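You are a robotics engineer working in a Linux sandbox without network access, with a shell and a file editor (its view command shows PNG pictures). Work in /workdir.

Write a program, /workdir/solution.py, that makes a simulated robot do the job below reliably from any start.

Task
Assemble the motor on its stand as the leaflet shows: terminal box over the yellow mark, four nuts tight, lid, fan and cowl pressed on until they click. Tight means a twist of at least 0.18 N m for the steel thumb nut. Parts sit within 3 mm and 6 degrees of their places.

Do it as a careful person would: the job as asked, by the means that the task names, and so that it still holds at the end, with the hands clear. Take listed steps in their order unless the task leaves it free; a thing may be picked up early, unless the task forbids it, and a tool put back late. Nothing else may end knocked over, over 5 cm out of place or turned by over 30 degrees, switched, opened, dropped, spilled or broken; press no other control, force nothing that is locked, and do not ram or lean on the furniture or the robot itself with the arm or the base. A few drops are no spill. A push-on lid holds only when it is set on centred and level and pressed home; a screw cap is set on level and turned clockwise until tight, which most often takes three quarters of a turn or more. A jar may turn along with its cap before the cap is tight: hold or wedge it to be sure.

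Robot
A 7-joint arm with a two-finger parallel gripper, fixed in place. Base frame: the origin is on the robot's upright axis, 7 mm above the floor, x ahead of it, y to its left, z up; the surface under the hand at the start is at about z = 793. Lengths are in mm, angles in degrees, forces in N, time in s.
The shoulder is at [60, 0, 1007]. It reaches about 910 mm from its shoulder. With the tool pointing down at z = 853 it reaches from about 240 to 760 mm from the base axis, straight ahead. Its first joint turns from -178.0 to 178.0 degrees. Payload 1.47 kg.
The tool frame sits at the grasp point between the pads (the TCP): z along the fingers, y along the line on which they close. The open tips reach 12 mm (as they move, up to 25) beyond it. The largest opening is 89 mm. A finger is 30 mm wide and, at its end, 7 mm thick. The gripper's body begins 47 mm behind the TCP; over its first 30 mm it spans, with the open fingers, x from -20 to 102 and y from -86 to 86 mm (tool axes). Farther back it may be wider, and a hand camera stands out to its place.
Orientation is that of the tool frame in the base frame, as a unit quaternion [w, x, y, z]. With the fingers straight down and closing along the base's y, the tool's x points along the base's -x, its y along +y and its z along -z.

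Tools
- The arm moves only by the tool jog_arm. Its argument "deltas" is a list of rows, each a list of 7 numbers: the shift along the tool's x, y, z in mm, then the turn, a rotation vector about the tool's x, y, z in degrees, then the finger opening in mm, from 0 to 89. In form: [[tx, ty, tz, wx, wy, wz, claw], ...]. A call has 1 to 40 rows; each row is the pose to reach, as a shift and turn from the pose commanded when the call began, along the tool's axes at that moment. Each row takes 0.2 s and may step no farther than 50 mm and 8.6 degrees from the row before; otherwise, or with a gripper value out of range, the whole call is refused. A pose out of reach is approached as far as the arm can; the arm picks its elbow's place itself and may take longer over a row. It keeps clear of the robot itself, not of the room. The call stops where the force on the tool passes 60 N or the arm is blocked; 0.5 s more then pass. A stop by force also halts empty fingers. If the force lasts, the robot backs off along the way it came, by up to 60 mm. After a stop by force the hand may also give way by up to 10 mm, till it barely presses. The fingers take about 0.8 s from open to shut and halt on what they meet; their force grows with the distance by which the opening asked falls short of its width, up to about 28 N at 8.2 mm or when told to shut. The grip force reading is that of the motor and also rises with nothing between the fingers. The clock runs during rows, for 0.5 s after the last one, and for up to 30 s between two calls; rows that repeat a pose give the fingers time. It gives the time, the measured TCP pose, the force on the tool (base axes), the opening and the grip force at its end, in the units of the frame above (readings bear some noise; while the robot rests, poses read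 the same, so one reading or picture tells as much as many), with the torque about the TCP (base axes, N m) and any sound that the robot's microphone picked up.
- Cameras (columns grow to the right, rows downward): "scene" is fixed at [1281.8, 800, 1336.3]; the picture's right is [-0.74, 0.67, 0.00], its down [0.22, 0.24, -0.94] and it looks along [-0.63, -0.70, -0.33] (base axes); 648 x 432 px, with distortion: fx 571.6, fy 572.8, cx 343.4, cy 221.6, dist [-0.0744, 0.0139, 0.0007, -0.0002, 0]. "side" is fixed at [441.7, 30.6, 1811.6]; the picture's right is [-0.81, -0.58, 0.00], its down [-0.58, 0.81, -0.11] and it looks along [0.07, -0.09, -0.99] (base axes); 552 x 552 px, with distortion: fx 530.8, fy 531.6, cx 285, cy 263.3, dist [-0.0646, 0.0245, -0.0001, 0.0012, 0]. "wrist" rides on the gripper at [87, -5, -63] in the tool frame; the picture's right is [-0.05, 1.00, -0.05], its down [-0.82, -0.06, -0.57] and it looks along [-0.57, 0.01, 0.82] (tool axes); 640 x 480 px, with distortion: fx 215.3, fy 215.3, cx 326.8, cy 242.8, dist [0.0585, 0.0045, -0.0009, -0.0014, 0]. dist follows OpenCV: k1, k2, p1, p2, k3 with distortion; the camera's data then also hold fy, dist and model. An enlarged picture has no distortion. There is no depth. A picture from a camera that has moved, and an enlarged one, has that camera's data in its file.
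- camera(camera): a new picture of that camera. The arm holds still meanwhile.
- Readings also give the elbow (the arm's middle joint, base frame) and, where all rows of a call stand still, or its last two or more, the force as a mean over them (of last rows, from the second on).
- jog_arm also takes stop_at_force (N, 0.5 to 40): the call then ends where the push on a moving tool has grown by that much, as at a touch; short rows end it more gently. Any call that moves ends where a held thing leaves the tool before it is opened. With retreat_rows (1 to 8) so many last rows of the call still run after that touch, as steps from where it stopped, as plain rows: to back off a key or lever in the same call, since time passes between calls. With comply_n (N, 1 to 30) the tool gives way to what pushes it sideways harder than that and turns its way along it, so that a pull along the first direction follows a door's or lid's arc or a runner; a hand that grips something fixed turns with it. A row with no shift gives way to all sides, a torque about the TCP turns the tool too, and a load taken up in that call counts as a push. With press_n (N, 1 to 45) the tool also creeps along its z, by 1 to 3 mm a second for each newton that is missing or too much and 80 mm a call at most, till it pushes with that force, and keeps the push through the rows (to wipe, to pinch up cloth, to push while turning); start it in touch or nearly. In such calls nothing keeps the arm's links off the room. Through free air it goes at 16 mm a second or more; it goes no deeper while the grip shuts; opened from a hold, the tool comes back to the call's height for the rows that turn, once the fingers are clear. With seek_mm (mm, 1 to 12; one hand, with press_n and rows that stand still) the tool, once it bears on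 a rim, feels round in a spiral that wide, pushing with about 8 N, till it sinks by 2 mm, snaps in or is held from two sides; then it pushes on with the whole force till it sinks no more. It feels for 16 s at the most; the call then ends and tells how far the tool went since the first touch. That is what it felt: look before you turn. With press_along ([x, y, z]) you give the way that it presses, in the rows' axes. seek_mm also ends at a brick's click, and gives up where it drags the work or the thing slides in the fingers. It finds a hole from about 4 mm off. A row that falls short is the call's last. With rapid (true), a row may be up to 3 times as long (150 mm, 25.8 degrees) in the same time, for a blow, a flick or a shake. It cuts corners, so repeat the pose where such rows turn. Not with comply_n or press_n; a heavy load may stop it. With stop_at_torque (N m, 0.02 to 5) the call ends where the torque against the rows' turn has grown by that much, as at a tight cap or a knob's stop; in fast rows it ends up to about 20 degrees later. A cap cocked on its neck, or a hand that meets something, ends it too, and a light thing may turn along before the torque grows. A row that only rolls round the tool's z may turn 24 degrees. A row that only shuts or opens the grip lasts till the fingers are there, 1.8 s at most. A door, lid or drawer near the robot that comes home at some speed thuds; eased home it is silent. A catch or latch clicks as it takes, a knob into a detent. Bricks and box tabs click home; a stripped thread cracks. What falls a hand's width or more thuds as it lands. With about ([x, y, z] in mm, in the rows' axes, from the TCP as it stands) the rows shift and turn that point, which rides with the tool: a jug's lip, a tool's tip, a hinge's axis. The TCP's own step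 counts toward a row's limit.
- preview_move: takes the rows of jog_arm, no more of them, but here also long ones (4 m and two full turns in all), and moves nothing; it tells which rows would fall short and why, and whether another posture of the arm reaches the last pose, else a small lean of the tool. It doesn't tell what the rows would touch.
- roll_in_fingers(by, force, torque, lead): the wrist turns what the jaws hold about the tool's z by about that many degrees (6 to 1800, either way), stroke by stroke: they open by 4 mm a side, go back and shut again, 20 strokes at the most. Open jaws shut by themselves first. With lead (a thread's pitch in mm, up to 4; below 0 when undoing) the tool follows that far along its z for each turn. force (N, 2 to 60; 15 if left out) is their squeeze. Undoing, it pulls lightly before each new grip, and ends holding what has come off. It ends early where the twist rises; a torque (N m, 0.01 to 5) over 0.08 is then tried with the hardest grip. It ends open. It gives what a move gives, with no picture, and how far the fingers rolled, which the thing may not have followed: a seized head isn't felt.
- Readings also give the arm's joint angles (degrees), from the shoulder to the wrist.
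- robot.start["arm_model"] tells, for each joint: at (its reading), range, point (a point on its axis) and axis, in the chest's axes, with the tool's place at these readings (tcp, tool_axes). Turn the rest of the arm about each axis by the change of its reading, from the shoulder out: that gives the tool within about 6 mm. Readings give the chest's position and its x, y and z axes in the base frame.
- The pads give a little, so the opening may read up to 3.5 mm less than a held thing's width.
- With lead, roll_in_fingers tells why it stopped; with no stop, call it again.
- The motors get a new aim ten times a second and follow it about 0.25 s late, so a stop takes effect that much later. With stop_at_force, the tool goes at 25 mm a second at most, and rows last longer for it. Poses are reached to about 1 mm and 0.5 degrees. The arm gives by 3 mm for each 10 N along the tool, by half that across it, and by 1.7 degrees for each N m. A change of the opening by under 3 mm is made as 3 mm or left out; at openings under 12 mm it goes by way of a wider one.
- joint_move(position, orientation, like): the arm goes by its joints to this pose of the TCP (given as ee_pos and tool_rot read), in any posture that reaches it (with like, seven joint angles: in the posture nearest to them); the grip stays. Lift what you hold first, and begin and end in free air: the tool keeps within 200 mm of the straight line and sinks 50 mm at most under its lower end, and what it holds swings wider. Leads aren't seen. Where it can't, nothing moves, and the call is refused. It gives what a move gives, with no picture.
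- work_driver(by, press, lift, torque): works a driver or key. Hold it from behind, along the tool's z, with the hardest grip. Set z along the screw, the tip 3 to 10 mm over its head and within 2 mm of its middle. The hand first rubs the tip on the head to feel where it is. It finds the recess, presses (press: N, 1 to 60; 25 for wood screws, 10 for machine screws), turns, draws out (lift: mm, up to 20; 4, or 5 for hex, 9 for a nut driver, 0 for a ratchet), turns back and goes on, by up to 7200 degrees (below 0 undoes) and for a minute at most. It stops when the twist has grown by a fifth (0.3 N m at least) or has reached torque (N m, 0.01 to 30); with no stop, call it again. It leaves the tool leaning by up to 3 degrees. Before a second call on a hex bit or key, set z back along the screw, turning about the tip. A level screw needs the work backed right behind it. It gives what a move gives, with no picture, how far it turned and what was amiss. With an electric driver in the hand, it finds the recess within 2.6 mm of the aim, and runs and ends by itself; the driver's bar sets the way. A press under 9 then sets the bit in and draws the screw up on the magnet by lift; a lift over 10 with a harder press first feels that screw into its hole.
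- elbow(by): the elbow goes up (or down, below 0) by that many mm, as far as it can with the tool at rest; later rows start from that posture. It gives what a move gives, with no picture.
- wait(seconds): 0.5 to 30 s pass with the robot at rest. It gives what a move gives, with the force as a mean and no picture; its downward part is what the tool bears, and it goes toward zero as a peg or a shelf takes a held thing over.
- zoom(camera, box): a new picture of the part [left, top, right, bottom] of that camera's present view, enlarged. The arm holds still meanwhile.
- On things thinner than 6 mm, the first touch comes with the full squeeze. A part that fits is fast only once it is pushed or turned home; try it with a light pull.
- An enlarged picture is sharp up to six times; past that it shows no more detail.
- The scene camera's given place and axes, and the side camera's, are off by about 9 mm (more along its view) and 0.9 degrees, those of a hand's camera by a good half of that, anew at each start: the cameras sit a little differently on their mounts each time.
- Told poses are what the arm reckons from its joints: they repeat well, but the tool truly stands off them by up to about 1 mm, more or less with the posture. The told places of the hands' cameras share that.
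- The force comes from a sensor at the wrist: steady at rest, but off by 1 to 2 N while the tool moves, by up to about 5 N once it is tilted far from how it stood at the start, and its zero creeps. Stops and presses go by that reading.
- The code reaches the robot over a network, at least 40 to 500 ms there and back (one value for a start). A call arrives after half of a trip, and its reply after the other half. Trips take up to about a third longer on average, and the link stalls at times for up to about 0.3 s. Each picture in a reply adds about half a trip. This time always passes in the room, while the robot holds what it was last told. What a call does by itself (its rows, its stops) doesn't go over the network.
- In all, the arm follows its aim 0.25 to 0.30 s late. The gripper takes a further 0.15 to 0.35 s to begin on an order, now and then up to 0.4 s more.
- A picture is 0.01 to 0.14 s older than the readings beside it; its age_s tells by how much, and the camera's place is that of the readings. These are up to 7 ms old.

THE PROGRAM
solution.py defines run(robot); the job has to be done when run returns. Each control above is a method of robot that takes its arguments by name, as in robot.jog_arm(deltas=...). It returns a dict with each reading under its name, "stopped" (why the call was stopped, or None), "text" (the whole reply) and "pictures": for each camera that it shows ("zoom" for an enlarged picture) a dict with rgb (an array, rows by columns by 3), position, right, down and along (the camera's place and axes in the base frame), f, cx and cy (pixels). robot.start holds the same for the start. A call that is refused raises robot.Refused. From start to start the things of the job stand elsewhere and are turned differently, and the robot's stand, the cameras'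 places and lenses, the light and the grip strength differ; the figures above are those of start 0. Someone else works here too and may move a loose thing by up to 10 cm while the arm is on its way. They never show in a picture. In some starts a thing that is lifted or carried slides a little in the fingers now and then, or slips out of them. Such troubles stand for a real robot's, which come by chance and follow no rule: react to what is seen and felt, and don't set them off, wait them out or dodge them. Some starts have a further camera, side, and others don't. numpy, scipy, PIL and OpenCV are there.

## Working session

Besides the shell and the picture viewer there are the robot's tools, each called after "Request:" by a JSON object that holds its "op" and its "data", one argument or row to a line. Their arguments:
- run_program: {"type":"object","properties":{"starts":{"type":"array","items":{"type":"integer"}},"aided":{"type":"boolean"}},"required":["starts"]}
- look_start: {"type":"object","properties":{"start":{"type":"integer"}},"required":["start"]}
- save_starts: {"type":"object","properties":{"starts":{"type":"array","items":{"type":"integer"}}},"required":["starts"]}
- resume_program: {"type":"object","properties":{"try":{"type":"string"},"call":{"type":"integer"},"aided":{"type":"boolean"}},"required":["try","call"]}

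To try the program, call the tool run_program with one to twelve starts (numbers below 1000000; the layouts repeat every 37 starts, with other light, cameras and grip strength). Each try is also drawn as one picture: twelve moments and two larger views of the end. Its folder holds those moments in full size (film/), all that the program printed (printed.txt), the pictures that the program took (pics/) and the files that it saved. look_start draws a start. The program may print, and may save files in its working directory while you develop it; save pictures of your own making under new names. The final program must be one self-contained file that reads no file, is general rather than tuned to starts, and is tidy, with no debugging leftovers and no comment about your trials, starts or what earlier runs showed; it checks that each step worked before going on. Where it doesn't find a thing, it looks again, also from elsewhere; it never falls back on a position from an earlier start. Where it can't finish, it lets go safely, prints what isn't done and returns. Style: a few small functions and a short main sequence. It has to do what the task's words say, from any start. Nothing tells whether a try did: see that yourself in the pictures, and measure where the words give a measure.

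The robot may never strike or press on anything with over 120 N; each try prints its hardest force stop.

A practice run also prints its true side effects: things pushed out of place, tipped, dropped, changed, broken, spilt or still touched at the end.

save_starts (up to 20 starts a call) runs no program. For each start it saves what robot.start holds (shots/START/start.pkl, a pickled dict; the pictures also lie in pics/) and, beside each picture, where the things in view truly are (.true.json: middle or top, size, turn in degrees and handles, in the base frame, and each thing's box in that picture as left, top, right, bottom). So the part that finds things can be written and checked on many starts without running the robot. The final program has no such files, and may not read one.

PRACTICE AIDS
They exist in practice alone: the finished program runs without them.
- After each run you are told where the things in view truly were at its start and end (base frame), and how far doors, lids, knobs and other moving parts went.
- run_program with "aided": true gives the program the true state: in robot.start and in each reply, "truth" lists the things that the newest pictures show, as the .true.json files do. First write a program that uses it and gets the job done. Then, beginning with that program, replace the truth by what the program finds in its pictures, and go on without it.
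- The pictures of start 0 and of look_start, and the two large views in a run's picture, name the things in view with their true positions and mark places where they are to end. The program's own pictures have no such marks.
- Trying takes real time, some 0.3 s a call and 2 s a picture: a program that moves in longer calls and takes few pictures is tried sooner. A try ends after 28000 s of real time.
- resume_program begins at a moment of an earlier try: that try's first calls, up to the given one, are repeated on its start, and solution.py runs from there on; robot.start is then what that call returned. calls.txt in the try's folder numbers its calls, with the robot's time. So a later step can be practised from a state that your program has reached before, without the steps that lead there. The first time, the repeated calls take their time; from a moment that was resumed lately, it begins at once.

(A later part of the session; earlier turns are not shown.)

```bash
cd /workdir && ls && wc -l src/*.py dev/*.py tools/* && cat tools/build.sh && cat src/10_geometry.py src/20_shapes.py
```

```text
__pycache__
dev
pics
runs
shots
solution.py
src
src_v0
start0
tmp
tools
    83 src/10_geometry.py
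   207 src/20_shapes.py
   194 src/30_vision.py
    31 src/35_search.py
    78 src/38_bench.py
   171 src/40_arm.py
    27 src/45_eye.py
   102 src/50_plan.py
    25 src/55_seats.py
   236 src/60_handler.py
   212 src/70_job.py
    65 dev/base0.py
    53 dev/dbg.py
    45 dev/exp1.py
    19 dev/exp2.py
   737 dev/survey_sol.py
     3 tools/build.sh
    27 tools/cal2.py
    31 tools/det1.py
    20 tools/det2.py
     4 tools/ed.py
     3 tools/lg.sh
    10 tools/lib.py
    20 tools/m_hand.py
    44 tools/m_hold.py
    22 tools/m_p2.py
    28 tools/m_parts.py
    19 tools/m_stand.py
    10 tools/m_stand0.py
    20 tools/m_stand2.py
    75 tools/meas.py
    15 tools/mont.py
    21 tools/ortho.py
    25 tools/plan1.py
    38 tools/q.pkl
    35 tools/q2.pkl
    25 tools/sv.py
     7 tools/tr.py
     8 tools/truth.py
  2795 total
#!/bin/bash
# usage: build.sh [LAST] [RESUME] [MAXT]
cd /workdir; { for f in src/*.py dev/dbg.py; do cat $f; echo; echo; done; echo "LAST=${1:-99}; RESUME='$2'; MAXT=${3:-8}"; } > solution.py; python3 -m py_compile solution.py
"""Assembles the motor on its stand, in the order of the leaflet.

Things are found by matching their edges in the wrist camera's pictures. Poses are 4 x 4 matrices in
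the base frame; lengths are in mm, angles in degrees, forces in N.
"""
from contextlib import suppress
from dataclasses import dataclass, replace
from functools import lru_cache
from itertools import chain, product

import cv2
import numpy as np
from scipy.spatial.transform import Rotation


class Trouble(Exception):
    """A step did not go as it should."""


# ---------------------------------------------------------------- poses

UP = np.array([0.0, 0.0, 1.0])


def motion(six):
    """The pose for a shift followed by a rotation vector, or a stack of them."""
    six = np.array(six, float)
    pose = np.zeros(six.shape[:-1] + (4, 4))
    pose[..., :3, :3] = Rotation.from_rotvec(six[..., 3:], degrees=True).as_matrix()
    pose[..., :3, 3], pose[..., 3, 3] = six[..., :3], 1
    return pose


def six_of(pose):
    return np.r_[pose[:3, 3], Rotation.from_matrix(pose[:3, :3]).as_rotvec(degrees=True)]


def shift(x=0.0, y=0.0, z=0.0):
    return motion([x, y, z, 0, 0, 0])


def turn(x=0.0, y=0.0, z=0.0):
    return motion([0, 0, 0, x, y, z])


def inverse(pose):
    return np.linalg.inv(pose)


def carry(pose, points):
    return np.asarray(points, float) @ pose[:3, :3].T + pose[:3, 3]


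def about(point, change):
    """The change, made about a point instead of the origin."""
    return shift(*point) @ change @ shift(*-np.asarray(point, float))


def norm(vectors):
    return np.sqrt(np.sum(np.square(vectors), axis=-1))


def unit(vectors):
    return vectors / (norm(vectors)[..., None] + 1e-9)


def wrap(angle, period=360.0):
    return (angle + period / 2) % period - period / 2


def heading(vector):
    return np.degrees(np.arctan2(vector[1], vector[0]))


def angle_between(a, b):
    return np.degrees(np.arctan2(norm(np.cross(a, b)), np.dot(a, b)))


def grid(centre, radius, step):
    """Points of a level disc."""
    ticks = np.arange(-(radius // step), radius // step + 1) * step
    points = np.stack(np.meshgrid(ticks, ticks, [0.0]), -1).reshape(-1, 3)
    return centre + points[norm(points) <= radius]
# ---------------------------------------------------------------- shapes

# An edge is a row: point, tangent, the side it is seen from, rod radius, colour channel, polarity.
# Its tone tells what the inner (left) side has more of; polarity 0 takes either way.
ANY, LIGHT, DARK = (0, 0), (0, 1), (0, -1)
RED, NOT_RED, BLUE, NOT_BLUE, YELLOW = (1, 1), (1, -1), (2, 1), (2, -1), (2, -1)
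CHANNELS = np.array([[1 / 3, 1 / 3, 1 / 3], [0.5, -0.5, 0], [-0.25, -0.25, 0.5]], np.float32)
STUDS = [(36.8 * a, 36.8 * b) for a, b in ((1, 1), (-1, -1), (-1, 1), (1, -1))]


def ring(radius, z, tone, at=(0, 0), side=0, count=32):
    """A level circle; side 1 is seen on its near half only, side -1 on its far half."""
    angles = (np.arange(count) + 0.3) * 2 * np.pi / count
    return [[at[0] + radius * c, at[1] + radius * s, z, -s, c, 0, side * c, side * s, 0, 0, *tone]
            for c, s in zip(np.cos(angles), np.sin(angles))]


def stroke(start, end, tone, side=0, count=6, rod=0.0):
    start, end = np.array(start, float), np.array(end, float)
    along = unit(end - start)
    return [[*(start + (end - start) * (k + 0.5) / count), *along, *(side * np.cross(along, UP)), rod, *tone]
            for k in range(count)]


def outline(corners, z, tone, side=0, count=6):
    """A level polygon, anticlockwise."""
    return [edge for a, b in zip(corners, [*corners[1:], corners[0]])
            for edge in stroke([*a, z], [*b, z], tone, side, count)]


def oblong(half_x, half_y, z, tone, at=(0, 0), side=0, count=6):
    corners = [(at[0] + a * half_x, at[1] + b * half_y) for a, b in ((-1, -1), (1, -1), (1, 1), (-1, 1))]
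    return outline(corners, z, tone, side, count)


def flanks(radius, low, high, tone, at=(0, 0), count=6):
    """The two outlines of an upright cylinder."""
    ends = [*at, low], [*at, high]
    return stroke(*ends, tone, 0, count, radius) + stroke(*ends[::-1], tone, 0, count, radius)


def turned(edges, rotation):
    edges = np.array(edges, float)
    edges[:, :9] = carry(rotation, edges[:, :9].reshape(-1, 3)).reshape(-1, 9)
    return edges.tolist()


# A solid is an upright prism: middle x and y, half sizes, corner radius, lower and upper z.
def block(half_x, half_y, low, high, at=(0, 0)):
    return [*at, half_x, half_y, 0, low, high]


def drum(radius, low, high, at=(0, 0)):
    return [*at, 0, 0, radius, low, high]


def distance_to(solids, points):
    """The signed distance of each point from the nearest of the solids."""
    nearest = np.full(points.shape[:-1], np.inf)
    for x, y, half_x, half_y, radius, low, high in solids:
        dx, dy = np.abs(points[..., 0] - x) - half_x, np.abs(points[..., 1] - y) - half_y
        across = np.hypot(np.maximum(dx, 0), np.maximum(dy, 0)) + np.minimum(np.maximum(dx, dy), 0) - radius
        along = np.maximum(low - points[..., 2], points[..., 2] - high)
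        outside = np.hypot(np.maximum(across, 0), np.maximum(along, 0))
        nearest = np.minimum(nearest, outside + np.minimum(np.maximum(across, along), 0))
    return nearest


def skin_of(solids, step=4.0):
    """Points on the tops and sides of the solids."""
    def ticks(low, high):
        return np.linspace(low, high, int(np.ceil((high - low) / step)) + 1)

    points = []
    for x, y, half_x, half_y, radius, low, high in solids:
        if radius:
            rim = [(radius * np.cos(a), radius * np.sin(a)) for a in ticks(0, 3 * np.pi * radius) / radius / 1.5]
            top = grid(np.zeros(3), radius, step)[:, :2]
        else:
            top = list(product(ticks(-half_x, half_x), ticks(-half_y, half_y)))
            rim = [(a, b) for a, b in top if abs(a) == half_x or abs(b) == half_y]
        points += [(x + a, y + b, high) for a, b in top]
        points += [(x + a, y + b, z) for a, b in rim for z in ticks(low, high)]
    return np.array(points, float)


class Shape:
    """A kind of thing, upright on its origin. It looks the same after a turn by period (0: any turn).

    It is found by its bold edges; the fine ones only serve to place it more exactly.
    """

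    def __init__(self, name, period, solids, bold=(), fine=(), hollows=(), grain=4.0):
        self.name, self.period, self.solids, self.hollows = name, period, solids, hollows
        self.bold = np.random.default_rng(0).permutation(np.array(bold, np.float32))
        self.fine, self.edges = np.array(fine, np.float32), np.array([*bold, *fine], np.float32)
        skin = skin_of(solids, grain)
        self.skin = skin[distance_to(hollows, skin) > 0]
        self.middle = UP * self.skin[:, 2].max() / 2
        self.radius = norm(self.skin - self.middle).max()


STAND = Shape(
    "stand", 360,
    [block(66, 70, 0, 14), block(46, 46, 14, 47), drum(29.5, 47, 51)] + [drum(3, 47, 144, at) for at in STUDS],
    oblong(35.1, 8.1, 14, YELLOW, (0, -58.95), count=10) + oblong(46.1, 46.1, 46.55, BLUE, side=-1, count=12)
    + ring(29.5, 50.8, NOT_BLUE) + ring(25.8, 53, BLUE) + ring(19.1, 56, NOT_BLUE) + ring(6.8, 51.1, DARK, count=16)
    + sum((flanks(2.97, 60, 124, ANY, at, 5) + ring(2.03, 144.1, ANY, at, count=8) for at in STUDS), []))
HOLDER = Shape(
    "rotor holder", 90, [block(25, 25, 0, 5), drum(13, 5, 43.3)],
    ring(13, 43.3, ANY) + ring(5.5, 43.1, DARK, count=24) + flanks(13, 8, 40, ANY)
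    + oblong(25, 25, 4.5, ANY, side=-1) + oblong(25, 25, 0.5, ANY, side=1))
LEAFLET = Shape(
    "leaflet", 360, [block(210, 155, -9, 0, (0, 155))],
    oblong(32, 34, 0, DARK, (121, 51), count=8) + ring(8, 0, DARK, (-131.5, 90), count=10)
    + ring(8.5, 0, DARK, (-161.5, 68), count=8) + stroke([-73, 31, 0], [-33, 17, 0], DARK)
    + stroke([-33, 17, 0], [-8.5, 41, 0], DARK) + stroke([-32, 92, 0], [-48, 92, 0], DARK, count=3)
    + stroke([-189, 202, 0], [-153, 191.5, 0], DARK) + stroke([-153, 191.5, 0], [-133.5, 213, 0], DARK),
    grain=9.0)
BEARING = Shape(
    "ball bearing", 0, [drum(15, 0, 9)],
    ring(12.22, 9, RED, count=40) + ring(8.02, 9, NOT_RED) + ring(6.06, 9, ANY, count=12))
STATOR = Shape(
    "stator", 360,
    [drum(35.4, 0, 76.4), drum(33, 76, 80), block(20, 16, 40, 46, (0, -53)), block(17, 13, 46, 53.5, (0, -53))],
    ring(29.9, 79.8, ANY, count=40) + ring(33, 79.8, ANY, side=-1) + flanks(35.3, 5, 75, ANY)
    + oblong(19.7, 15.7, 45.7, DARK, (0, -53), -1, 10) + oblong(20, 16, 40.8, DARK, (0, -53), 1, 10),
    turned(oblong(17, 3, 69.2, LIGHT, (0, 42.6)), turn(x=90))
    + sum((turned(stroke([33.6, -1, 76.5], [35.2, -1, 76.5], LIGHT, count=1)
                  + stroke([35.2, 1, 76.5], [33.6, 1, 76.5], LIGHT, count=1), turn(z=angle))
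           for angle in range(0, 360, 15)), []),
    hollows=[drum(29.9, 62, 99), drum(20, -9, 99)])
BOARD = Shape(
    "terminal board", 180, [block(14, 10, 0, 17)] + [drum(1.5, 17, 21.6, (x, 0)) for x in (-8.5, 0, 8.5)],
    oblong(14.05, 10.05, 17, ANY, count=8) + oblong(14, 10, 0, ANY, side=1, count=4)
    + sum((ring(3.05, 18.6, YELLOW, (x, 0), count=14) for x in (-8.5, 0, 8.5)), []))
LID = Shape(
    "terminal box lid", 360, [block(20.2, 16.2, 0, 24.5)],
    outline([(-8.05, -7.05), (8.05, -7.05), (0, 7.1)], 26.2, YELLOW, count=10)
    + oblong(20, 16, 25.4, DARK, side=-1, count=10) + oblong(20.25, 16.25, 0, DARK, side=1, count=8))
ROTOR = Shape(
    "rotor", 0, [drum(4.8, 0, 138.5), drum(7, 38, 95), drum(16.5, 44, 88), drum(18.5, 49, 83)],
    flanks(18.55, 49, 83, DARK, count=10) + flanks(4.8, 3, 37, ANY, count=8) + flanks(4.8, 97, 135, ANY, count=8)
    + ring(18.5, 49, DARK, side=1) + ring(18.5, 83, LIGHT, side=1) + ring(16.3, 88, ANY, count=24)
    + ring(4, 138.4, ANY, count=10),
    ring(4, 0.1, ANY, count=20) + ring(4, 138.4, ANY, count=20))
SHIELD = Shape(
    "end shield", 90,
    [drum(33, 0, 17.2), drum(31, 17, 18.8)] + [drum(9, 6.5, 12.7, (k * x, k * y)) for x, y in STUDS for k in (0.75, 1)],
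    ring(5.95, 18.75, NOT_BLUE, side=1, count=16) + ring(33, 17.15, BLUE, side=-1, count=40)
    + sum((ring(3.73, 12.7, ANY, at, count=10) + ring(8.95, 12.7, BLUE, at, -1, 14)
           + ring(8.95, 6.55, BLUE, at, 1, 14) for at in STUDS), []))
NUT = Shape(
    "thumb nut", 0, [drum(7, 0, 5), drum(11.7, 5, 15.3)],
    ring(3.3, 16, DARK) + ring(11.2, 15.8, ANY) + ring(11.7, 5.3, ANY, side=1, count=20))
FAN = Shape(
    "cooling fan", 45, [drum(29, 0, 2), drum(9, 2, 23.4), block(28.5, 0.8, 2, 10.3), block(0.8, 28.5, 2, 10.3)],
    ring(9.03, 23, ANY, side=-1) + ring(8.3, 24, ANY, side=1) + ring(29.05, 1.9, ANY) + flanks(9.05, 12, 22, ANY, count=3)
    + sum((turned(stroke([11, y, 10.35], [28, y, 10.35], ANY, count=3), turn(z=angle))
           for angle in range(0, 360, 45) for y in (-0.82, 0.82)), []))
COWL = Shape(
    "fan cowl", 0, [drum(35.4, 0, 38)],
    ring(35.47, 37.9, BLUE, side=-1, count=48) + ring(35.4, 0, BLUE, side=1) + flanks(35.45, 3, 36, BLUE)
    + ring(28.97, 39.4, NOT_BLUE, side=1) + ring(23.6, 39.4, BLUE, side=-1) + ring(20.45, 39.4, NOT_BLUE, side=1)
    + ring(15.07, 39.4, BLUE, side=-1, count=20))


# How far a thing may be from where it is thought to be: along and about x, y and z.
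ON_TABLE, ANYHOW, FIRM = (4, 4, 0.2, 0, 0, 6), (5, 5, 5, 6, 6, 6), (1, 1, 0, 0, 0, 0.3)


@dataclass(eq=False)
class Thing:
    shape: Shape
    pose: np.ndarray
    play: tuple = ON_TABLE
    score: float = 0.0

    @property
    def middle(self):
        return carry(self.pose, self.shape.middle)

    @property
    def skin(self):
        return carry(self.pose, self.shape.skin)

    def distance_to(self, points):
        local = carry(inverse(self.pose), points)
        return np.maximum(distance_to(self.shape.solids, local), -distance_to(self.shape.hollows, local))


def tip_reach(opening):
    """How far the finger tips stand beyond the TCP: they swing on 55 mm links."""
    return np.sqrt(55 ** 2 - (opening / 2 - 9) ** 2) - 30


@lru_cache
def hand(opening):
    """The fingers, their links, the body, the camera and the wrist, in the tool frame."""
    tip, inner = tip_reach(opening), opening / 2
    finger = [(15.5, 7, 14, 0), (15.5, 14, 41, 14), (15.5, 18, 52, 40), (13, 25, 58, 50), (13, 32, 72, 57),
              (7, 53 - 0.11 * opening, 110, 66)]
    fingers = [block(half_x, thick / 2, tip - back, tip - front, (0, side * (inner + thick / 2)))
               for half_x, thick, back, front in finger for side in (-1, 1)]
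    body = [block(23, 51, -80, -47), block(38, 51, -150, -80), block(27, 16, -128, -68, (-28, 0)),
            block(42, 20, -130, -50, (70, 0)), drum(48, -295, -150)]
    return Shape("hand", 360, fingers + body, grain=25.0)
```

```bash
cd /workdir && cat src/30_vision.py src/35_search.py
```

```text
# ---------------------------------------------------------------- pictures

def camera_pose(picture):
    axes = np.column_stack([picture["right"], picture["down"], picture["along"]])
    return motion([*picture["position"], *Rotation.from_matrix(axes).as_rotvec(degrees=True)])


class View:
    """An undistorted picture, with its camera and the hand that carries it."""

    def __init__(self, picture, correction, carrier):
        self.told = camera_pose(picture)
        self.pose = self.told @ correction
        self.focal, self.centre = picture["f"], complex(picture["cx"], picture["cy"])
        self.tones = np.log(picture["rgb"].astype(np.float32) + 20) @ CHANNELS.T
        self.carrier = carrier
        self.picture = picture  #DBG

    def project(self, points):
        """Pixels as complex numbers: column + i row."""
        seen = carry(inverse(self.pose), points)
        return (seen[..., 0] + 1j * seen[..., 1]) / np.maximum(seen[..., 2], 1) * self.focal + self.centre

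    def shows(self, pixels, margin=2):
        rows, columns = self.tones.shape[:2]
        return ((pixels.real >= margin) & (pixels.real < columns - 1 - margin)
                & (pixels.imag >= margin) & (pixels.imag < rows - 1 - margin))

    def scale_at(self, point):
        """Pixels to the mm."""
        return self.focal / max(carry(inverse(self.pose), point)[2], 30)

    def slopes(self, blur):
        """The gradient of each channel as a complex number, levelling off at 1 on a clear edge."""
        smooth = cv2.GaussianBlur(self.tones, (0, 0), blur)
        slope = (cv2.Sobel(smooth, -1, 1, 0) + 1j * cv2.Sobel(smooth, -1, 0, 1)) * np.float32(blur / 8)
        return slope / (np.abs(slope) + np.float32(0.02))

    def redness_at(self, point):
        return sample(self.tones, self.project([[point]]))[0, 0, 1] - np.median(self.tones[::8, ::8, 1])

    def hides(self, points, screens):
        return hidden_from(self.pose[:3, 3], points, [self.carrier, *screens])


def hidden_from(lens, points, screens):
    """Which points lie behind one of the screening things."""
    steps = np.r_[0.8, 1.6, np.arange(2.5, 40, 1.5), np.arange(40, 500, 3.0)]
    lengths = np.maximum(norm(lens - points) - 50, 1)
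    steps = np.minimum(steps[steps < lengths.max()], lengths[:, None])
    rays = points[:, None] + unit(lens - points)[:, None] * steps[..., None]
    hidden = np.zeros(rays.shape[:2], bool)
    for thing in screens:
        near = norm(rays - thing.middle) < thing.shape.radius
        if near.any():
            hidden[near] |= thing.distance_to(rays[near]) < -0.35
    return hidden.any(axis=1)


def sample(image, pixels):
    return cv2.remap(image, pixels.real.astype(np.float32), pixels.imag.astype(np.float32), cv2.INTER_LINEAR,
                     borderMode=cv2.BORDER_REPLICATE)


def trace(view, poses, edges):
    """Pixels, inward normals and visibility of the edges, for poses in the camera's frame."""
    axes = np.swapaxes(poses[..., :3, :3], -1, -2)
    points = edges[:, 0:3] @ axes + poses[..., None, :3, 3]
    tangents, sides, rods = edges[:, 3:6] @ axes, edges[:, 6:9] @ axes, edges[:, 9:10]
    if rods.any():
        toward = np.sum(points * tangents, -1, keepdims=True) * tangents - points
        lean = np.minimum(rods / (norm(toward)[..., None] + 1e-6), 1)
        toward = unit(toward)
        points = points + rods * (lean * toward + np.sqrt(1 - lean ** 2) * np.cross(tangents, toward))
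    flat = (points[..., 0] + 1j * points[..., 1]) / np.maximum(points[..., 2], 1)
    along = tangents[..., 0] + 1j * tangents[..., 1] - flat * tangents[..., 2]
    pixels = flat * view.focal + view.centre
    return pixels, -1j * along / (np.abs(along) + 1e-9), np.sum(sides * points, -1) <= 0, points


def sights_of(thing, edges, views, screens):
    """Pairs of a view and those of the thing's edges that it shows."""
    sights = []
    for view in views:
        pixels, _, facing, points = trace(view, inverse(view.pose) @ thing.pose, edges)
        shown = facing & view.shows(pixels)
        if shown.any():
            shown[shown] = ~view.hides(carry(view.pose, points[shown]), [thing, *screens])
        sights += [(view, edges[shown])] * int(shown.sum() >= 8)
    return sights


def nearest_edges(view, pixels, normals, edges, span):
    """The best edge of the picture within span pixels along each normal, and how clear it is (0 to 1)."""
    offsets = np.linspace(-1, 1, 25)
    gap = max(0.8, span / 10)
    smooth = cv2.GaussianBlur(view.tones, (0, 0), gap)
    line = pixels[:, None] + normals[:, None] * offsets * span
    rows = np.arange(len(edges))
    rise = sum(sample(smooth, line + normals[:, None] * (gap + aside)) - sample(smooth, line - normals[:, None] * (gap - aside))
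               for aside in (-2j, 0, 2j))[rows, :, edges[:, 10].astype(int)] / 3
    rise = np.where(edges[:, 11:12] == 0, np.abs(rise), np.maximum(rise * edges[:, 11:12], 0))
    before, here, after = rise[:, :-2], rise[:, 1:-1], rise[:, 2:]
    clear = np.where((here >= before) & (here > after), here ** 2 / (here ** 2 + 0.02 ** 2), 0)
    best = (clear * here ** 0.3 * (1 - 0.6 * offsets[1:-1] ** 2)).argmax(axis=1)
    before, here, after = before[rows, best], here[rows, best], after[rows, best]
    between = np.clip((after - before) / (2 * (2 * here - before - after) + 1e-9), -0.5, 0.5)
    return line[rows, best + 1] + normals * between * span / 12, clear[rows, best]


def adjust(sights, relative, values, spread, spans):
    """Changes the values until relative(values, view), a pose in the camera, puts the edges on those of the views.

    spread tells how far each value is likely to be from 0, and spans how far to look for edges in each round.
    """
    values, spread, free = np.array(values, float), np.array(spread, float), np.flatnonzero(spread)
    for span in spans if sights else ():
        misses, slopes, weights = [], [], []
        for view, edges in sights:
            pixels, normals, _, points = trace(view, relative(values, view), edges)
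            scale = view.focal / max(np.median(points[:, 2]), 30)
            found, clear = nearest_edges(view, pixels, normals, edges, max(span * scale, 2))
            nudged = [trace(view, relative(values + 0.01 * np.eye(len(values))[k], view), edges)[0] for k in free]
            slopes.append(((np.array(nudged) - pixels) / normals).real.T / 0.01 / scale)
            misses.append(((found - pixels) / normals).real / scale)
            weights.append(clear)
        miss, slope, clear = np.concatenate(misses), np.concatenate(slopes), np.concatenate(weights)
        step, slack = np.zeros(len(free)), max(span / 4, 0.4 / scale)
        for widen in (3, 2, 1, 1, 1):
            weight = clear / (1 + ((miss - slope @ step) / (slack * widen)) ** 2) ** 2 / (2 * slack) ** 2
            step = np.linalg.solve(slope.T @ (slope * weight[:, None]) + np.diag(spread[free] ** -2),
                                   slope.T @ (weight * miss) - values[free] / spread[free] ** 2)
        values[free] += step
    return values


def likeness(view, slopes, poses, edges):
    """For each pose in the camera's frame, how well the edges agree with the picture's slopes (up to 1)."""
    scores = []
    for batch in np.array_split(poses.astype(np.float32), len(poses) * len(edges) // 20000 + 1):
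        pixels, normals, facing, _ = trace(view, batch, edges)
        shown = view.shows(pixels) & facing
        pixels = (pixels + np.complex64(0.5 + 0.5j)) * shown
        slope = slopes[pixels.imag.astype(int), pixels.real.astype(int), edges[:, 10].astype(int)] * normals.conj()
        across = np.where(edges[:, 11] == 0, np.abs(slope.real), slope.real * edges[:, 11])
        scores.append(np.sum((across - 0.7 * np.abs(slope.imag)) * shown, axis=1) / np.maximum(facing.sum(axis=1), 1))
    return np.concatenate(scores)


def agreement(sights, poses, middle, blur):
    """For each pose, the sum of the likeness of all edges in sight, in pictures blurred by so many mm."""
    return sum((len(edges) * likeness(view, view.slopes(max(1.2, blur * view.scale_at(middle))),
                                      inverse(view.pose) @ poses, edges) for view, edges in sights), np.zeros(len(poses)))


def evidence(thing, edges, views, screens):
    """How clearly the views show these edges of the thing; a mere glimpse counts for less."""
    sights = sights_of(thing, edges, views, screens)
    count = max(sum(len(shown) for _, shown in sights), 0.3 * len(edges))
    return float(agreement(sights, thing.pose[None], thing.middle, 0.4)[0] / count)


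def fit(thing, views, screens=(), axes=np.eye(3)):
    """The thing where the views show it, within its play along and about the axes."""
    pivot = shift(*thing.middle)
    pivot[:3, :3] = axes
    rest, play, dice = inverse(pivot) @ thing.pose, np.array(thing.play, float), np.random.default_rng(0)
    sights, best = sights_of(thing, thing.shape.bold, views, screens), np.zeros((1, 6))
    for share in (1.0, 0.35, 0.15, 0.07):
        tries = best[dice.integers(len(best), size=700)] + share * dice.normal(size=(700, 6)) * (play > 0.5)
        scores = agreement(sights, pivot @ motion(tries * play) @ rest, thing.middle, 0.4 + 0.25 * share * play[:3].max())
        best = tries[np.argsort(0.5 * norm(tries) ** 2 - scores)[:12]]
    sights = sights_of(replace(thing, pose=pivot @ motion(best[0] * play) @ rest), thing.shape.edges, views, screens)
    six = adjust(sights, lambda values, view: inverse(view.pose) @ pivot @ motion(values) @ rest,
                 best[0] * play, play, (2, 1.5, 1.5, 1, 0.7, 0.7))
    found = replace(thing, pose=pivot @ motion(six) @ rest)
    found.score = evidence(found, thing.shape.bold, views, screens)
    DBG.fit(found, views, screens)  #DBG
    return found


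def calibrate(stand, views):
    """The stand and the correction to the camera's told pose that fit all views together."""
    correction = np.eye(4)
    for spans in ((14, 14, 10, 10, 7), (7, 5, 4, 3, 2), (2, 1.5, 1, 0.7, 0.7)):
        values = adjust(sights_of(stand, STAND.edges, views, []),
                        lambda guess, view: inverse(view.pose @ motion(guess[6:])) @ stand.pose @ motion(guess[:6]),
                        np.zeros(12), [20, 20, 20, 0, 0, 10, 5, 5, 5, 0.7, 0.7, 0.7], spans)
        stand, correction = Thing(STAND, stand.pose @ motion(values[:6]), FIRM), correction @ motion(values[6:])
        for view in views:
            view.pose = view.told @ correction
    stand.score = evidence(stand, STAND.bold, views, [])
    DBG.fit(stand, views, [])  #DBG
    return stand, correction
def candidates(shape, rest, view, level, count, screens=()):
    """The likeliest places in a view for a shape that rests in this way on a surface at that level."""
    step, camera = np.clip(shape.radius / 9, 3.0, 9.0), inverse(view.pose)
    swing = min(20.0, 80 * step / shape.radius)
    centre = view.pose[:3, 3] + view.pose[:3, 2] * (level - view.pose[2, 3]) / view.pose[2, 2]
    blur = max(1.0, 0.55 * step * view.scale_at(centre))
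    places = grid(centre, 400, step)
    places = places[view.shows(view.project(places + carry(rest, shape.middle)))]
    slopes, poses = view.slopes(blur), []
    for yaw in np.arange(0, (shape.period or 1) if abs(rest[2, 2]) > 0.99 else 360, swing):
        tries = np.tile(camera @ turn(z=yaw) @ rest, (len(places), 1, 1))
        tries[:, :3, 3] += places @ camera[:3, :3].T
        poses.extend(tries[np.argsort(-likeness(view, slopes, tries, shape.bold[:28]))[:len(tries) // 50 + 10]])
    poses = np.reshape(poses, (-1, 4, 4))
    poses = view.pose @ poses[np.argsort(-likeness(view, slopes, poses, shape.bold))]
    nudges = motion([[x * step, y * step, 0, 0, 0, yaw * swing] for x, y, yaw in product(np.linspace(-0.8, 0.8, 5), repeat=3)])
    slopes, found = view.slopes(max(0.8, blur / 2.5)), []
    while len(poses) and len(found) < 3 * count:
        middles = poses[:, :3, :3] @ shape.middle + poses[:, :3, 3]
        alike = norm(middles - middles[0]) < 2.5 * step
        if not view.hides(middles[:1], screens)[0] and (shape is not NUT or view.redness_at(middles[0] + 7) < 0.15):
            tries = shift(*middles[0]) @ nudges @ shift(*-middles[0]) @ poses[0]
            scores = likeness(view, slopes, camera @ tries, shape.bold)
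            found.append(Thing(shape, tries[scores.argmax()], score=scores.max()))
            alike &= norm(poses[:, :3, 1] - poses[0, :3, 1]) < 0.4
        poses = poses[~alike]
    return best_first(found)[:count]


def best_first(things):
    return sorted(things, key=lambda thing: -thing.score)
```

```bash
cd /workdir && cat src/38_bench.py src/40_arm.py src/45_eye.py
```

```text
# ---------------------------------------------------------------- what is on the bench

KIT = {LEAFLET: 1, STATOR: 1, SHIELD: 1, COWL: 1, BEARING: 2, LID: 1, BOARD: 1, FAN: 1, HOLDER: 1, ROTOR: 1, NUT: 4}
LYING = shift(z=18.5) @ turn(y=90) @ shift(z=-66)
LEANING = [shift(z=5 + 66 * np.cos(np.radians(lean))) @ turn(y=lean) @ shift(z=-66) for lean in range(0, 80, 14)]
RESTS = {LEAFLET: [([turn(x=60)], ON_TABLE)], ROTOR: [([LYING], ON_TABLE), (LEANING, ANYHOW)]}
SEEN, SURE = 0.22, 0.33


def right_way_round(rotor, views, screens):
    """The rotor or its reverse, whichever has the ends of its shaft where the views show them."""
    reverse = replace(rotor, pose=rotor.pose @ about([0, 0, 66], turn(y=180)))
    DBG.log('ends', [round(evidence(way, ROTOR.fine, views, screens), 2) for way in (rotor, reverse)])  #DBG
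    return max(rotor, reverse, key=lambda way: evidence(way, ROTOR.fine, views, screens))


class Bench:
    """The stand with the parts put on it (motor), and the other things round it (loose)."""

    def __init__(self, stand):
        self.level, self.motor, self.loose = stand.pose[2, 3], [stand], []
        self.used = [stand.middle[:2]]

    def others(self, *left_out):
        return [thing for thing in self.motor + self.loose if thing not in left_out]

    def skin(self, *left_out):
        return np.concatenate([thing.skin for thing in self.others(*left_out)])

    def all_of(self, shape):
        return [thing for thing in self.others() if thing.shape is shape]

    def missing(self, shape):
        return KIT[shape] - len(self.all_of(shape))

    def has_room(self, thing):
        return all(other.distance_to(thing.skin).min() > -4 and norm(other.middle - thing.middle) > 12
                   for other in self.others())

    def find(self, shape, rests, play, views):
        """Adds what the views show of a kind of thing."""
        hunches = [replace(hunch, play=play) for view, rest in product(views, rests)
                   for hunch in candidates(shape, rest, view, self.level, KIT[shape] + 2, self.others())]
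        for _ in range(self.missing(shape)):
            hunches = best_first(hunch for hunch in hunches if hunch.score > SEEN and self.has_room(hunch))
            found = best_first(fit(hunch, views, self.others()) for hunch in hunches[:3 + len(rests)])
            DBG.found = found  #DBG
            self.loose += [thing for thing in found if thing.score > SURE and self.has_room(thing)][:1]

    def update(self, views):
        """Forgets the things that the views show to be gone, and looks for all that are missing."""
        for thing in list(self.loose):
            shown = sum(len(edges) for _, edges in sights_of(thing, thing.shape.bold, views, self.others(thing)))
            if thing.shape not in (LEAFLET, HOLDER) and shown > 0.35 * len(thing.shape.bold):
                found = fit(thing, views, self.others(thing))
                self.loose = [other for other in self.loose if other is not thing] + [found] * (found.score > SEEN)
        for shape in KIT:
            for rests, play in RESTS.get(shape, [([np.eye(4)], ON_TABLE)]):
                if self.missing(shape):
                    self.find(shape, rests, play, views)
        DBG.log('bench', ' '.join('%s %.2f' % (t.shape.name.split()[-1], t.score) for t in self.loose), 'missing', [s.name for s in KIT if self.missing(s)])  #DBG
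        self.used += [thing.middle[:2] for thing in self.loose if thing.score > 0.45]

    def free_places(self, part):
        """Poses for the part on bare table, between places where things have been seen and within easy reach."""
        hull = cv2.convexHull(np.float32(self.used))
        spots = np.array([spot for spot in grid(self.motor[0].pose[:3, 3], 420, 12)
                          if 300 < norm((spot - SHOULDER)[:2]) < 660 and cv2.pointPolygonTest(hull, spot[:2], True) > 10])
        room = np.min([other.distance_to(spots + 10 * UP) - other.middle[2] / 2 + self.level / 2
                       for other in self.others(part)], axis=0)
        merit = np.minimum(room - part.shape.radius, 30) - 0.02 * norm(spots - part.middle)
        rest, places = LYING if part.shape is ROTOR else np.eye(4), []
        for _ in range(4):
            spot = spots[merit.argmax()]
            places += [shift(*spot) @ turn(z=yaw + bearing_of(spot)) @ rest for yaw in range(0, 360, 30)]
            merit[norm(spots - spot) < 50] = -np.inf
        return [place for place in places
                if all(other.distance_to(carry(place, part.shape.skin)).min() > 6 for other in self.others(part))]
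# ---------------------------------------------------------------- the arm

SHOULDER = np.array([60.0, 0.0, 1007.0])
UPPER_ARM, FOREARM, FOREARM_CRANK, WRIST_OFFSET, HAND_LENGTH = 297.7, 351.2, 0.2263, 76.0, 246.7
FULL_STRETCH, ROLL_LIMIT, WIDE_OPEN = 642.0, 165.0, 89.0
DOWN = turn(x=180)
GIVE = np.array([[0.55, 0, 0.35], [0, 1.1, 0], [0.35, 0, 1.35]]) / 1000  # mm per N and mm of reach: out, across, up


def bearing_of(point):
    return heading(point - SHOULDER)


def stretch_of(tool):
    """The distance from shoulder to wrist that a pose of the tool takes."""
    hub = carry(inverse(tool), SHOULDER) + [0, 0, HAND_LENGTH]
    return np.hypot(hub[2], norm(hub[:2]) - WRIST_OFFSET)


def posture_of(tool):
    """The elbow, the wrist and the last two joints' angles for a pose of the tool, with the elbow up."""
    axis = tool[:3, 2]
    hub = tool[:3, 3] - HAND_LENGTH * axis
    outward = hub - SHOULDER
    offset = unit(outward - (outward @ axis) * axis)
    for _ in range(4):
        wrist = hub - WRIST_OFFSET * offset
        line, span = unit(wrist - SHOULDER), min(norm(wrist - SHOULDER), UPPER_ARM + FOREARM - 1)
        across = unit(np.cross(UP, line))
        run = (span ** 2 + UPPER_ARM ** 2 - FOREARM ** 2) / (2 * span)
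        elbow = SHOULDER + run * line + np.sqrt(max(UPPER_ARM ** 2 - run ** 2, 0)) * np.cross(line, across)
        forearm = unit(wrist - elbow + FOREARM_CRANK * np.cross(across, wrist - elbow))
        bend = forearm - (forearm @ axis) * axis
        offset = unit(0.15 * offset + bend * np.sign(bend @ offset))
    return elbow, wrist, heading([forearm @ axis, forearm @ offset]), -heading(offset @ tool[:3, :3])


def attitude_of(tool, last_joint=None):
    """The tool's lean (two numbers) and roll, seen from the shoulder."""
    local = turn(z=-bearing_of(tool[:3, 3])) @ tool
    lean = unit(np.cross(-UP, local[:3, 2])) * angle_between(-UP, local[:3, 2])
    near = -(posture_of(tool)[3] if last_joint is None else last_joint)
    return np.r_[lean[:2], near + wrap(heading((turn(*-lean) @ local)[:3, 0]) - near)]


def tool_at(point, attitude):
    point = np.asarray(point, float)
    return shift(*point) @ turn(z=bearing_of(point)) @ turn(*attitude[:2]) @ turn(z=attitude[2]) @ DOWN


def within_reach(tool):
    """The pose, leaning outward as far as the arm's length calls for."""
    axis = unit(np.cross(tool[:3, 3] - SHOULDER, UP))
    for _ in range(70):
        if stretch_of(tool) <= FULL_STRETCH:
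            break
        tool = about(tool[:3, 3], turn(*axis)) @ tool
    return tool


def steps_between(start, end, step=45.0, swing=8.0):
    six = six_of(inverse(start) @ end)
    count = int(max(norm(six[:3]) / step, norm(six[3:]) / swing)) + 1
    return [start @ motion(six * (k + 1) / count) for k in range(count)]


class Arm:
    """Moves the tool to poses in the base frame, keeping track of the pose that is commanded (aim)."""

    def __init__(self, robot):
        self.robot = robot
        self.note(robot.start)
        self.aim = self.pose
        self.claw = min(self.opening, WIDE_OPEN)
        self.clicks = 0

    def note(self, reply):
        w, x, y, z = reply["tool_rot"]
        self.pose = motion([*reply["ee_pos"], *Rotation.from_quat([x, y, z, w]).as_rotvec(degrees=True)])
        self.force = np.array(reply.get("mean force", reply["contact_force"]))
        self.torque = np.array(reply["ft_torque"])
        self.opening, self.joints, self.text = reply["opening"], reply["joint angles"], reply["text"]
        self.stopped, self.heard = bool(reply["stopped"]), reply.get("heard")

    def rows_for(self, poses):
        return [[*six_of(inverse(self.aim) @ pose), self.claw] for pose in poses]

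    def send(self, rows, **options):
        """One call through these rows. Tells whether it came to their end."""
        self.note(self.robot.jog_arm(deltas=np.array(rows, float).tolist(), **options))
        self.clicks += any(sound in str(self.heard) for sound in ("snap", "click"))
        if self.stopped or "out of reach" in self.text:
            self.aim = self.pose
            if "left the tool" in self.text:
                raise Trouble("a part slipped out of the fingers")
            return False
        self.aim = self.aim @ motion(rows[-1][:6])
        return True

    def follow(self, poses, step=45.0):
        """Goes through the poses in free air."""
        path = [pose for start, end in zip([self.aim, *poses], poses) for pose in steps_between(start, end, step)]
        path += path[-1:]
        while path:
            rows = self.rows_for(path[:40])
            count = min([k for k, row in enumerate(rows) if norm(row[3:6]) > 160] + [40])
            if not self.send(rows[:count]):
                raise Trouble("the arm did not get through")
            path = path[count:]
        if norm(six_of(inverse(self.aim) @ self.pose)) > 1.7: DBG.log('MISS', six_of(inverse(self.aim) @ self.pose))  #DBG

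    def move(self, pose, step=45.0):
        self.follow([pose], step)

    def rise(self, height, step=45.0):
        self.follow([within_reach(shift(z=height * share) @ self.aim) for share in (0.5, 1)], step)

    def route(self, goal):
        """Poses across to the goal at the level of the lower end, with the last joint kept inside its range."""
        level = min(self.aim[2, 3], goal[2, 3])
        first = np.r_[self.aim[:2, 3], level, attitude_of(self.aim, self.joints[6])]
        last = np.r_[goal[:2, 3], level, attitude_of(goal)]
        count = int(max(norm((last - first)[:3]) / 36, norm((last - first)[3:]) / 6.2)) + 2
        return [tool_at(step[:3], step[3:]) for step in np.linspace(first, last, count)]

    def grip(self, opening):
        self.claw = float(np.clip(opening, 0, WIDE_OPEN))
        self.send(self.rows_for([self.aim] * 3))

    def feel(self, goal, force):
        """Moves straight toward a pose until it meets that force. Tells whether it did."""
        start, way = self.aim, six_of(inverse(self.aim) @ goal)
        if self.send(self.rows_for(steps_between(start, goal, max(2.0, norm(way[:3]) / 39))), stop_at_force=force):
            return False
        if not self.stopped:
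            raise Trouble("a pose is out of reach")
        self.aim = start @ motion(way * (carry(inverse(start), self.pose[:3, 3]) @ way[:3]) / norm(way[:3]) ** 2)
        return True

    def press(self, way, limit, done):
        """Presses that way, harder and harder up to the limit, until done(). The arm gives, so it steers by feel."""
        start, zero, peaks = self.pose, self.force, 0
        frame = turn(z=bearing_of(start[:3, 3]))[:3, :3]
        give = frame @ GIVE @ frame.T * norm(start[:3, 3] - SHOULDER)
        for _ in range(22):
            force = min((self.force - zero)[2] + 8, limit)
            upright = about(self.aim[:3, 3], turn(*six_of(start @ inverse(self.pose))[3:]))
            step = give @ (force * way + self.force - zero) - (self.pose - start)[:3, 3] * [0.8, 0.8, 0]
            self.send(self.rows_for([shift(*step) @ upright @ self.aim] * 4))
            peaks += force == limit
            if done() or peaks == 3 or self.stopped:
                break
        DBG.log('pressed', self.force - zero, (self.pose - start)[:3, 3], self.heard)  #DBG
        self.move(shift(*self.pose[:3, 3] - start[:3, 3]) @ start, 6)

    def helix(self, centre, angle, pitch=0.0):
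        """Rows that turn the tool about the upright through a point, following a thread of that pitch."""
        axis, rows = self.aim[2, :3], []
        upright = axis[2] < -0.9997
        axis, pivot = (-UP, np.zeros(3)) if upright else (axis, carry(inverse(self.aim), centre))
        for part in np.linspace(0, angle, int(abs(angle) / (23 if upright else 8.4)) + 2)[1:]:
            moved = pivot - carry(turn(*axis * part), pivot) + axis * pitch * part / 360
            rows.append([*moved, *axis * part, self.claw])
        return rows

    def settle(self, tool):
        """Goes by the joints to a pose in free air, ending with the elbow up."""
        x, y, z, w = map(float, Rotation.from_matrix(tool[:3, :3]).as_quat())
        like = [float(bearing_of(tool[:3, 3])), 0, 0, 110, 0, 70, float(posture_of(tool)[3])]
        self.note(self.robot.joint_move(position=tool[:3, 3].tolist(), orientation=[w, x, y, z], like=like))
        self.aim = self.pose
class Eye:
    """The wrist camera."""

    def __init__(self, robot, arm):
        self.robot, self.arm = robot, arm
        self.lens = robot.camera(camera="wrist")["pictures"]["wrist"]
        self.mount = inverse(arm.pose) @ camera_pose(self.lens)
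        self.correction = np.eye(4)

    def post(self, point, height, lean=15.0, aside=0.0):
        """A pose of the tool that has the camera about this high over a point, which the fingers leave in sight."""
        tool = tool_at(point, [aside, -lean, 0])
        sight = carry(turn(y=-17), UP) * height + self.mount[:3, 3]
        for _ in range(3):
            tool = within_reach(shift(*point - carry(tool, sight)) @ tool)
        return tool

    def view(self, point, radius):
        """An enlarged picture of what lies within the radius of a point."""
        seen = carry(inverse(self.arm.pose @ self.mount @ self.correction), point)
        depth, focal, size = max(seen[2], 30), self.lens["f"], np.array(self.lens["rgb"].shape[1::-1])
        flat = seen[:2] / depth
        half = size * min(0.5, radius * focal * norm(seen) / depth ** 2 / size[1])
        pixel = flat * (1 + self.lens.get("dist", [0])[0] * flat @ flat) * focal + [self.lens["cx"], self.lens["cy"]]
        pixel = np.clip(pixel, half, size - half)
        reply = self.robot.zoom(camera="wrist", box=[int(value) for value in np.r_[pixel - half, pixel + half]])
        return View(reply["pictures"]["zoom"], self.correction, Thing(hand(round(self.arm.opening)), self.arm.pose))
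```

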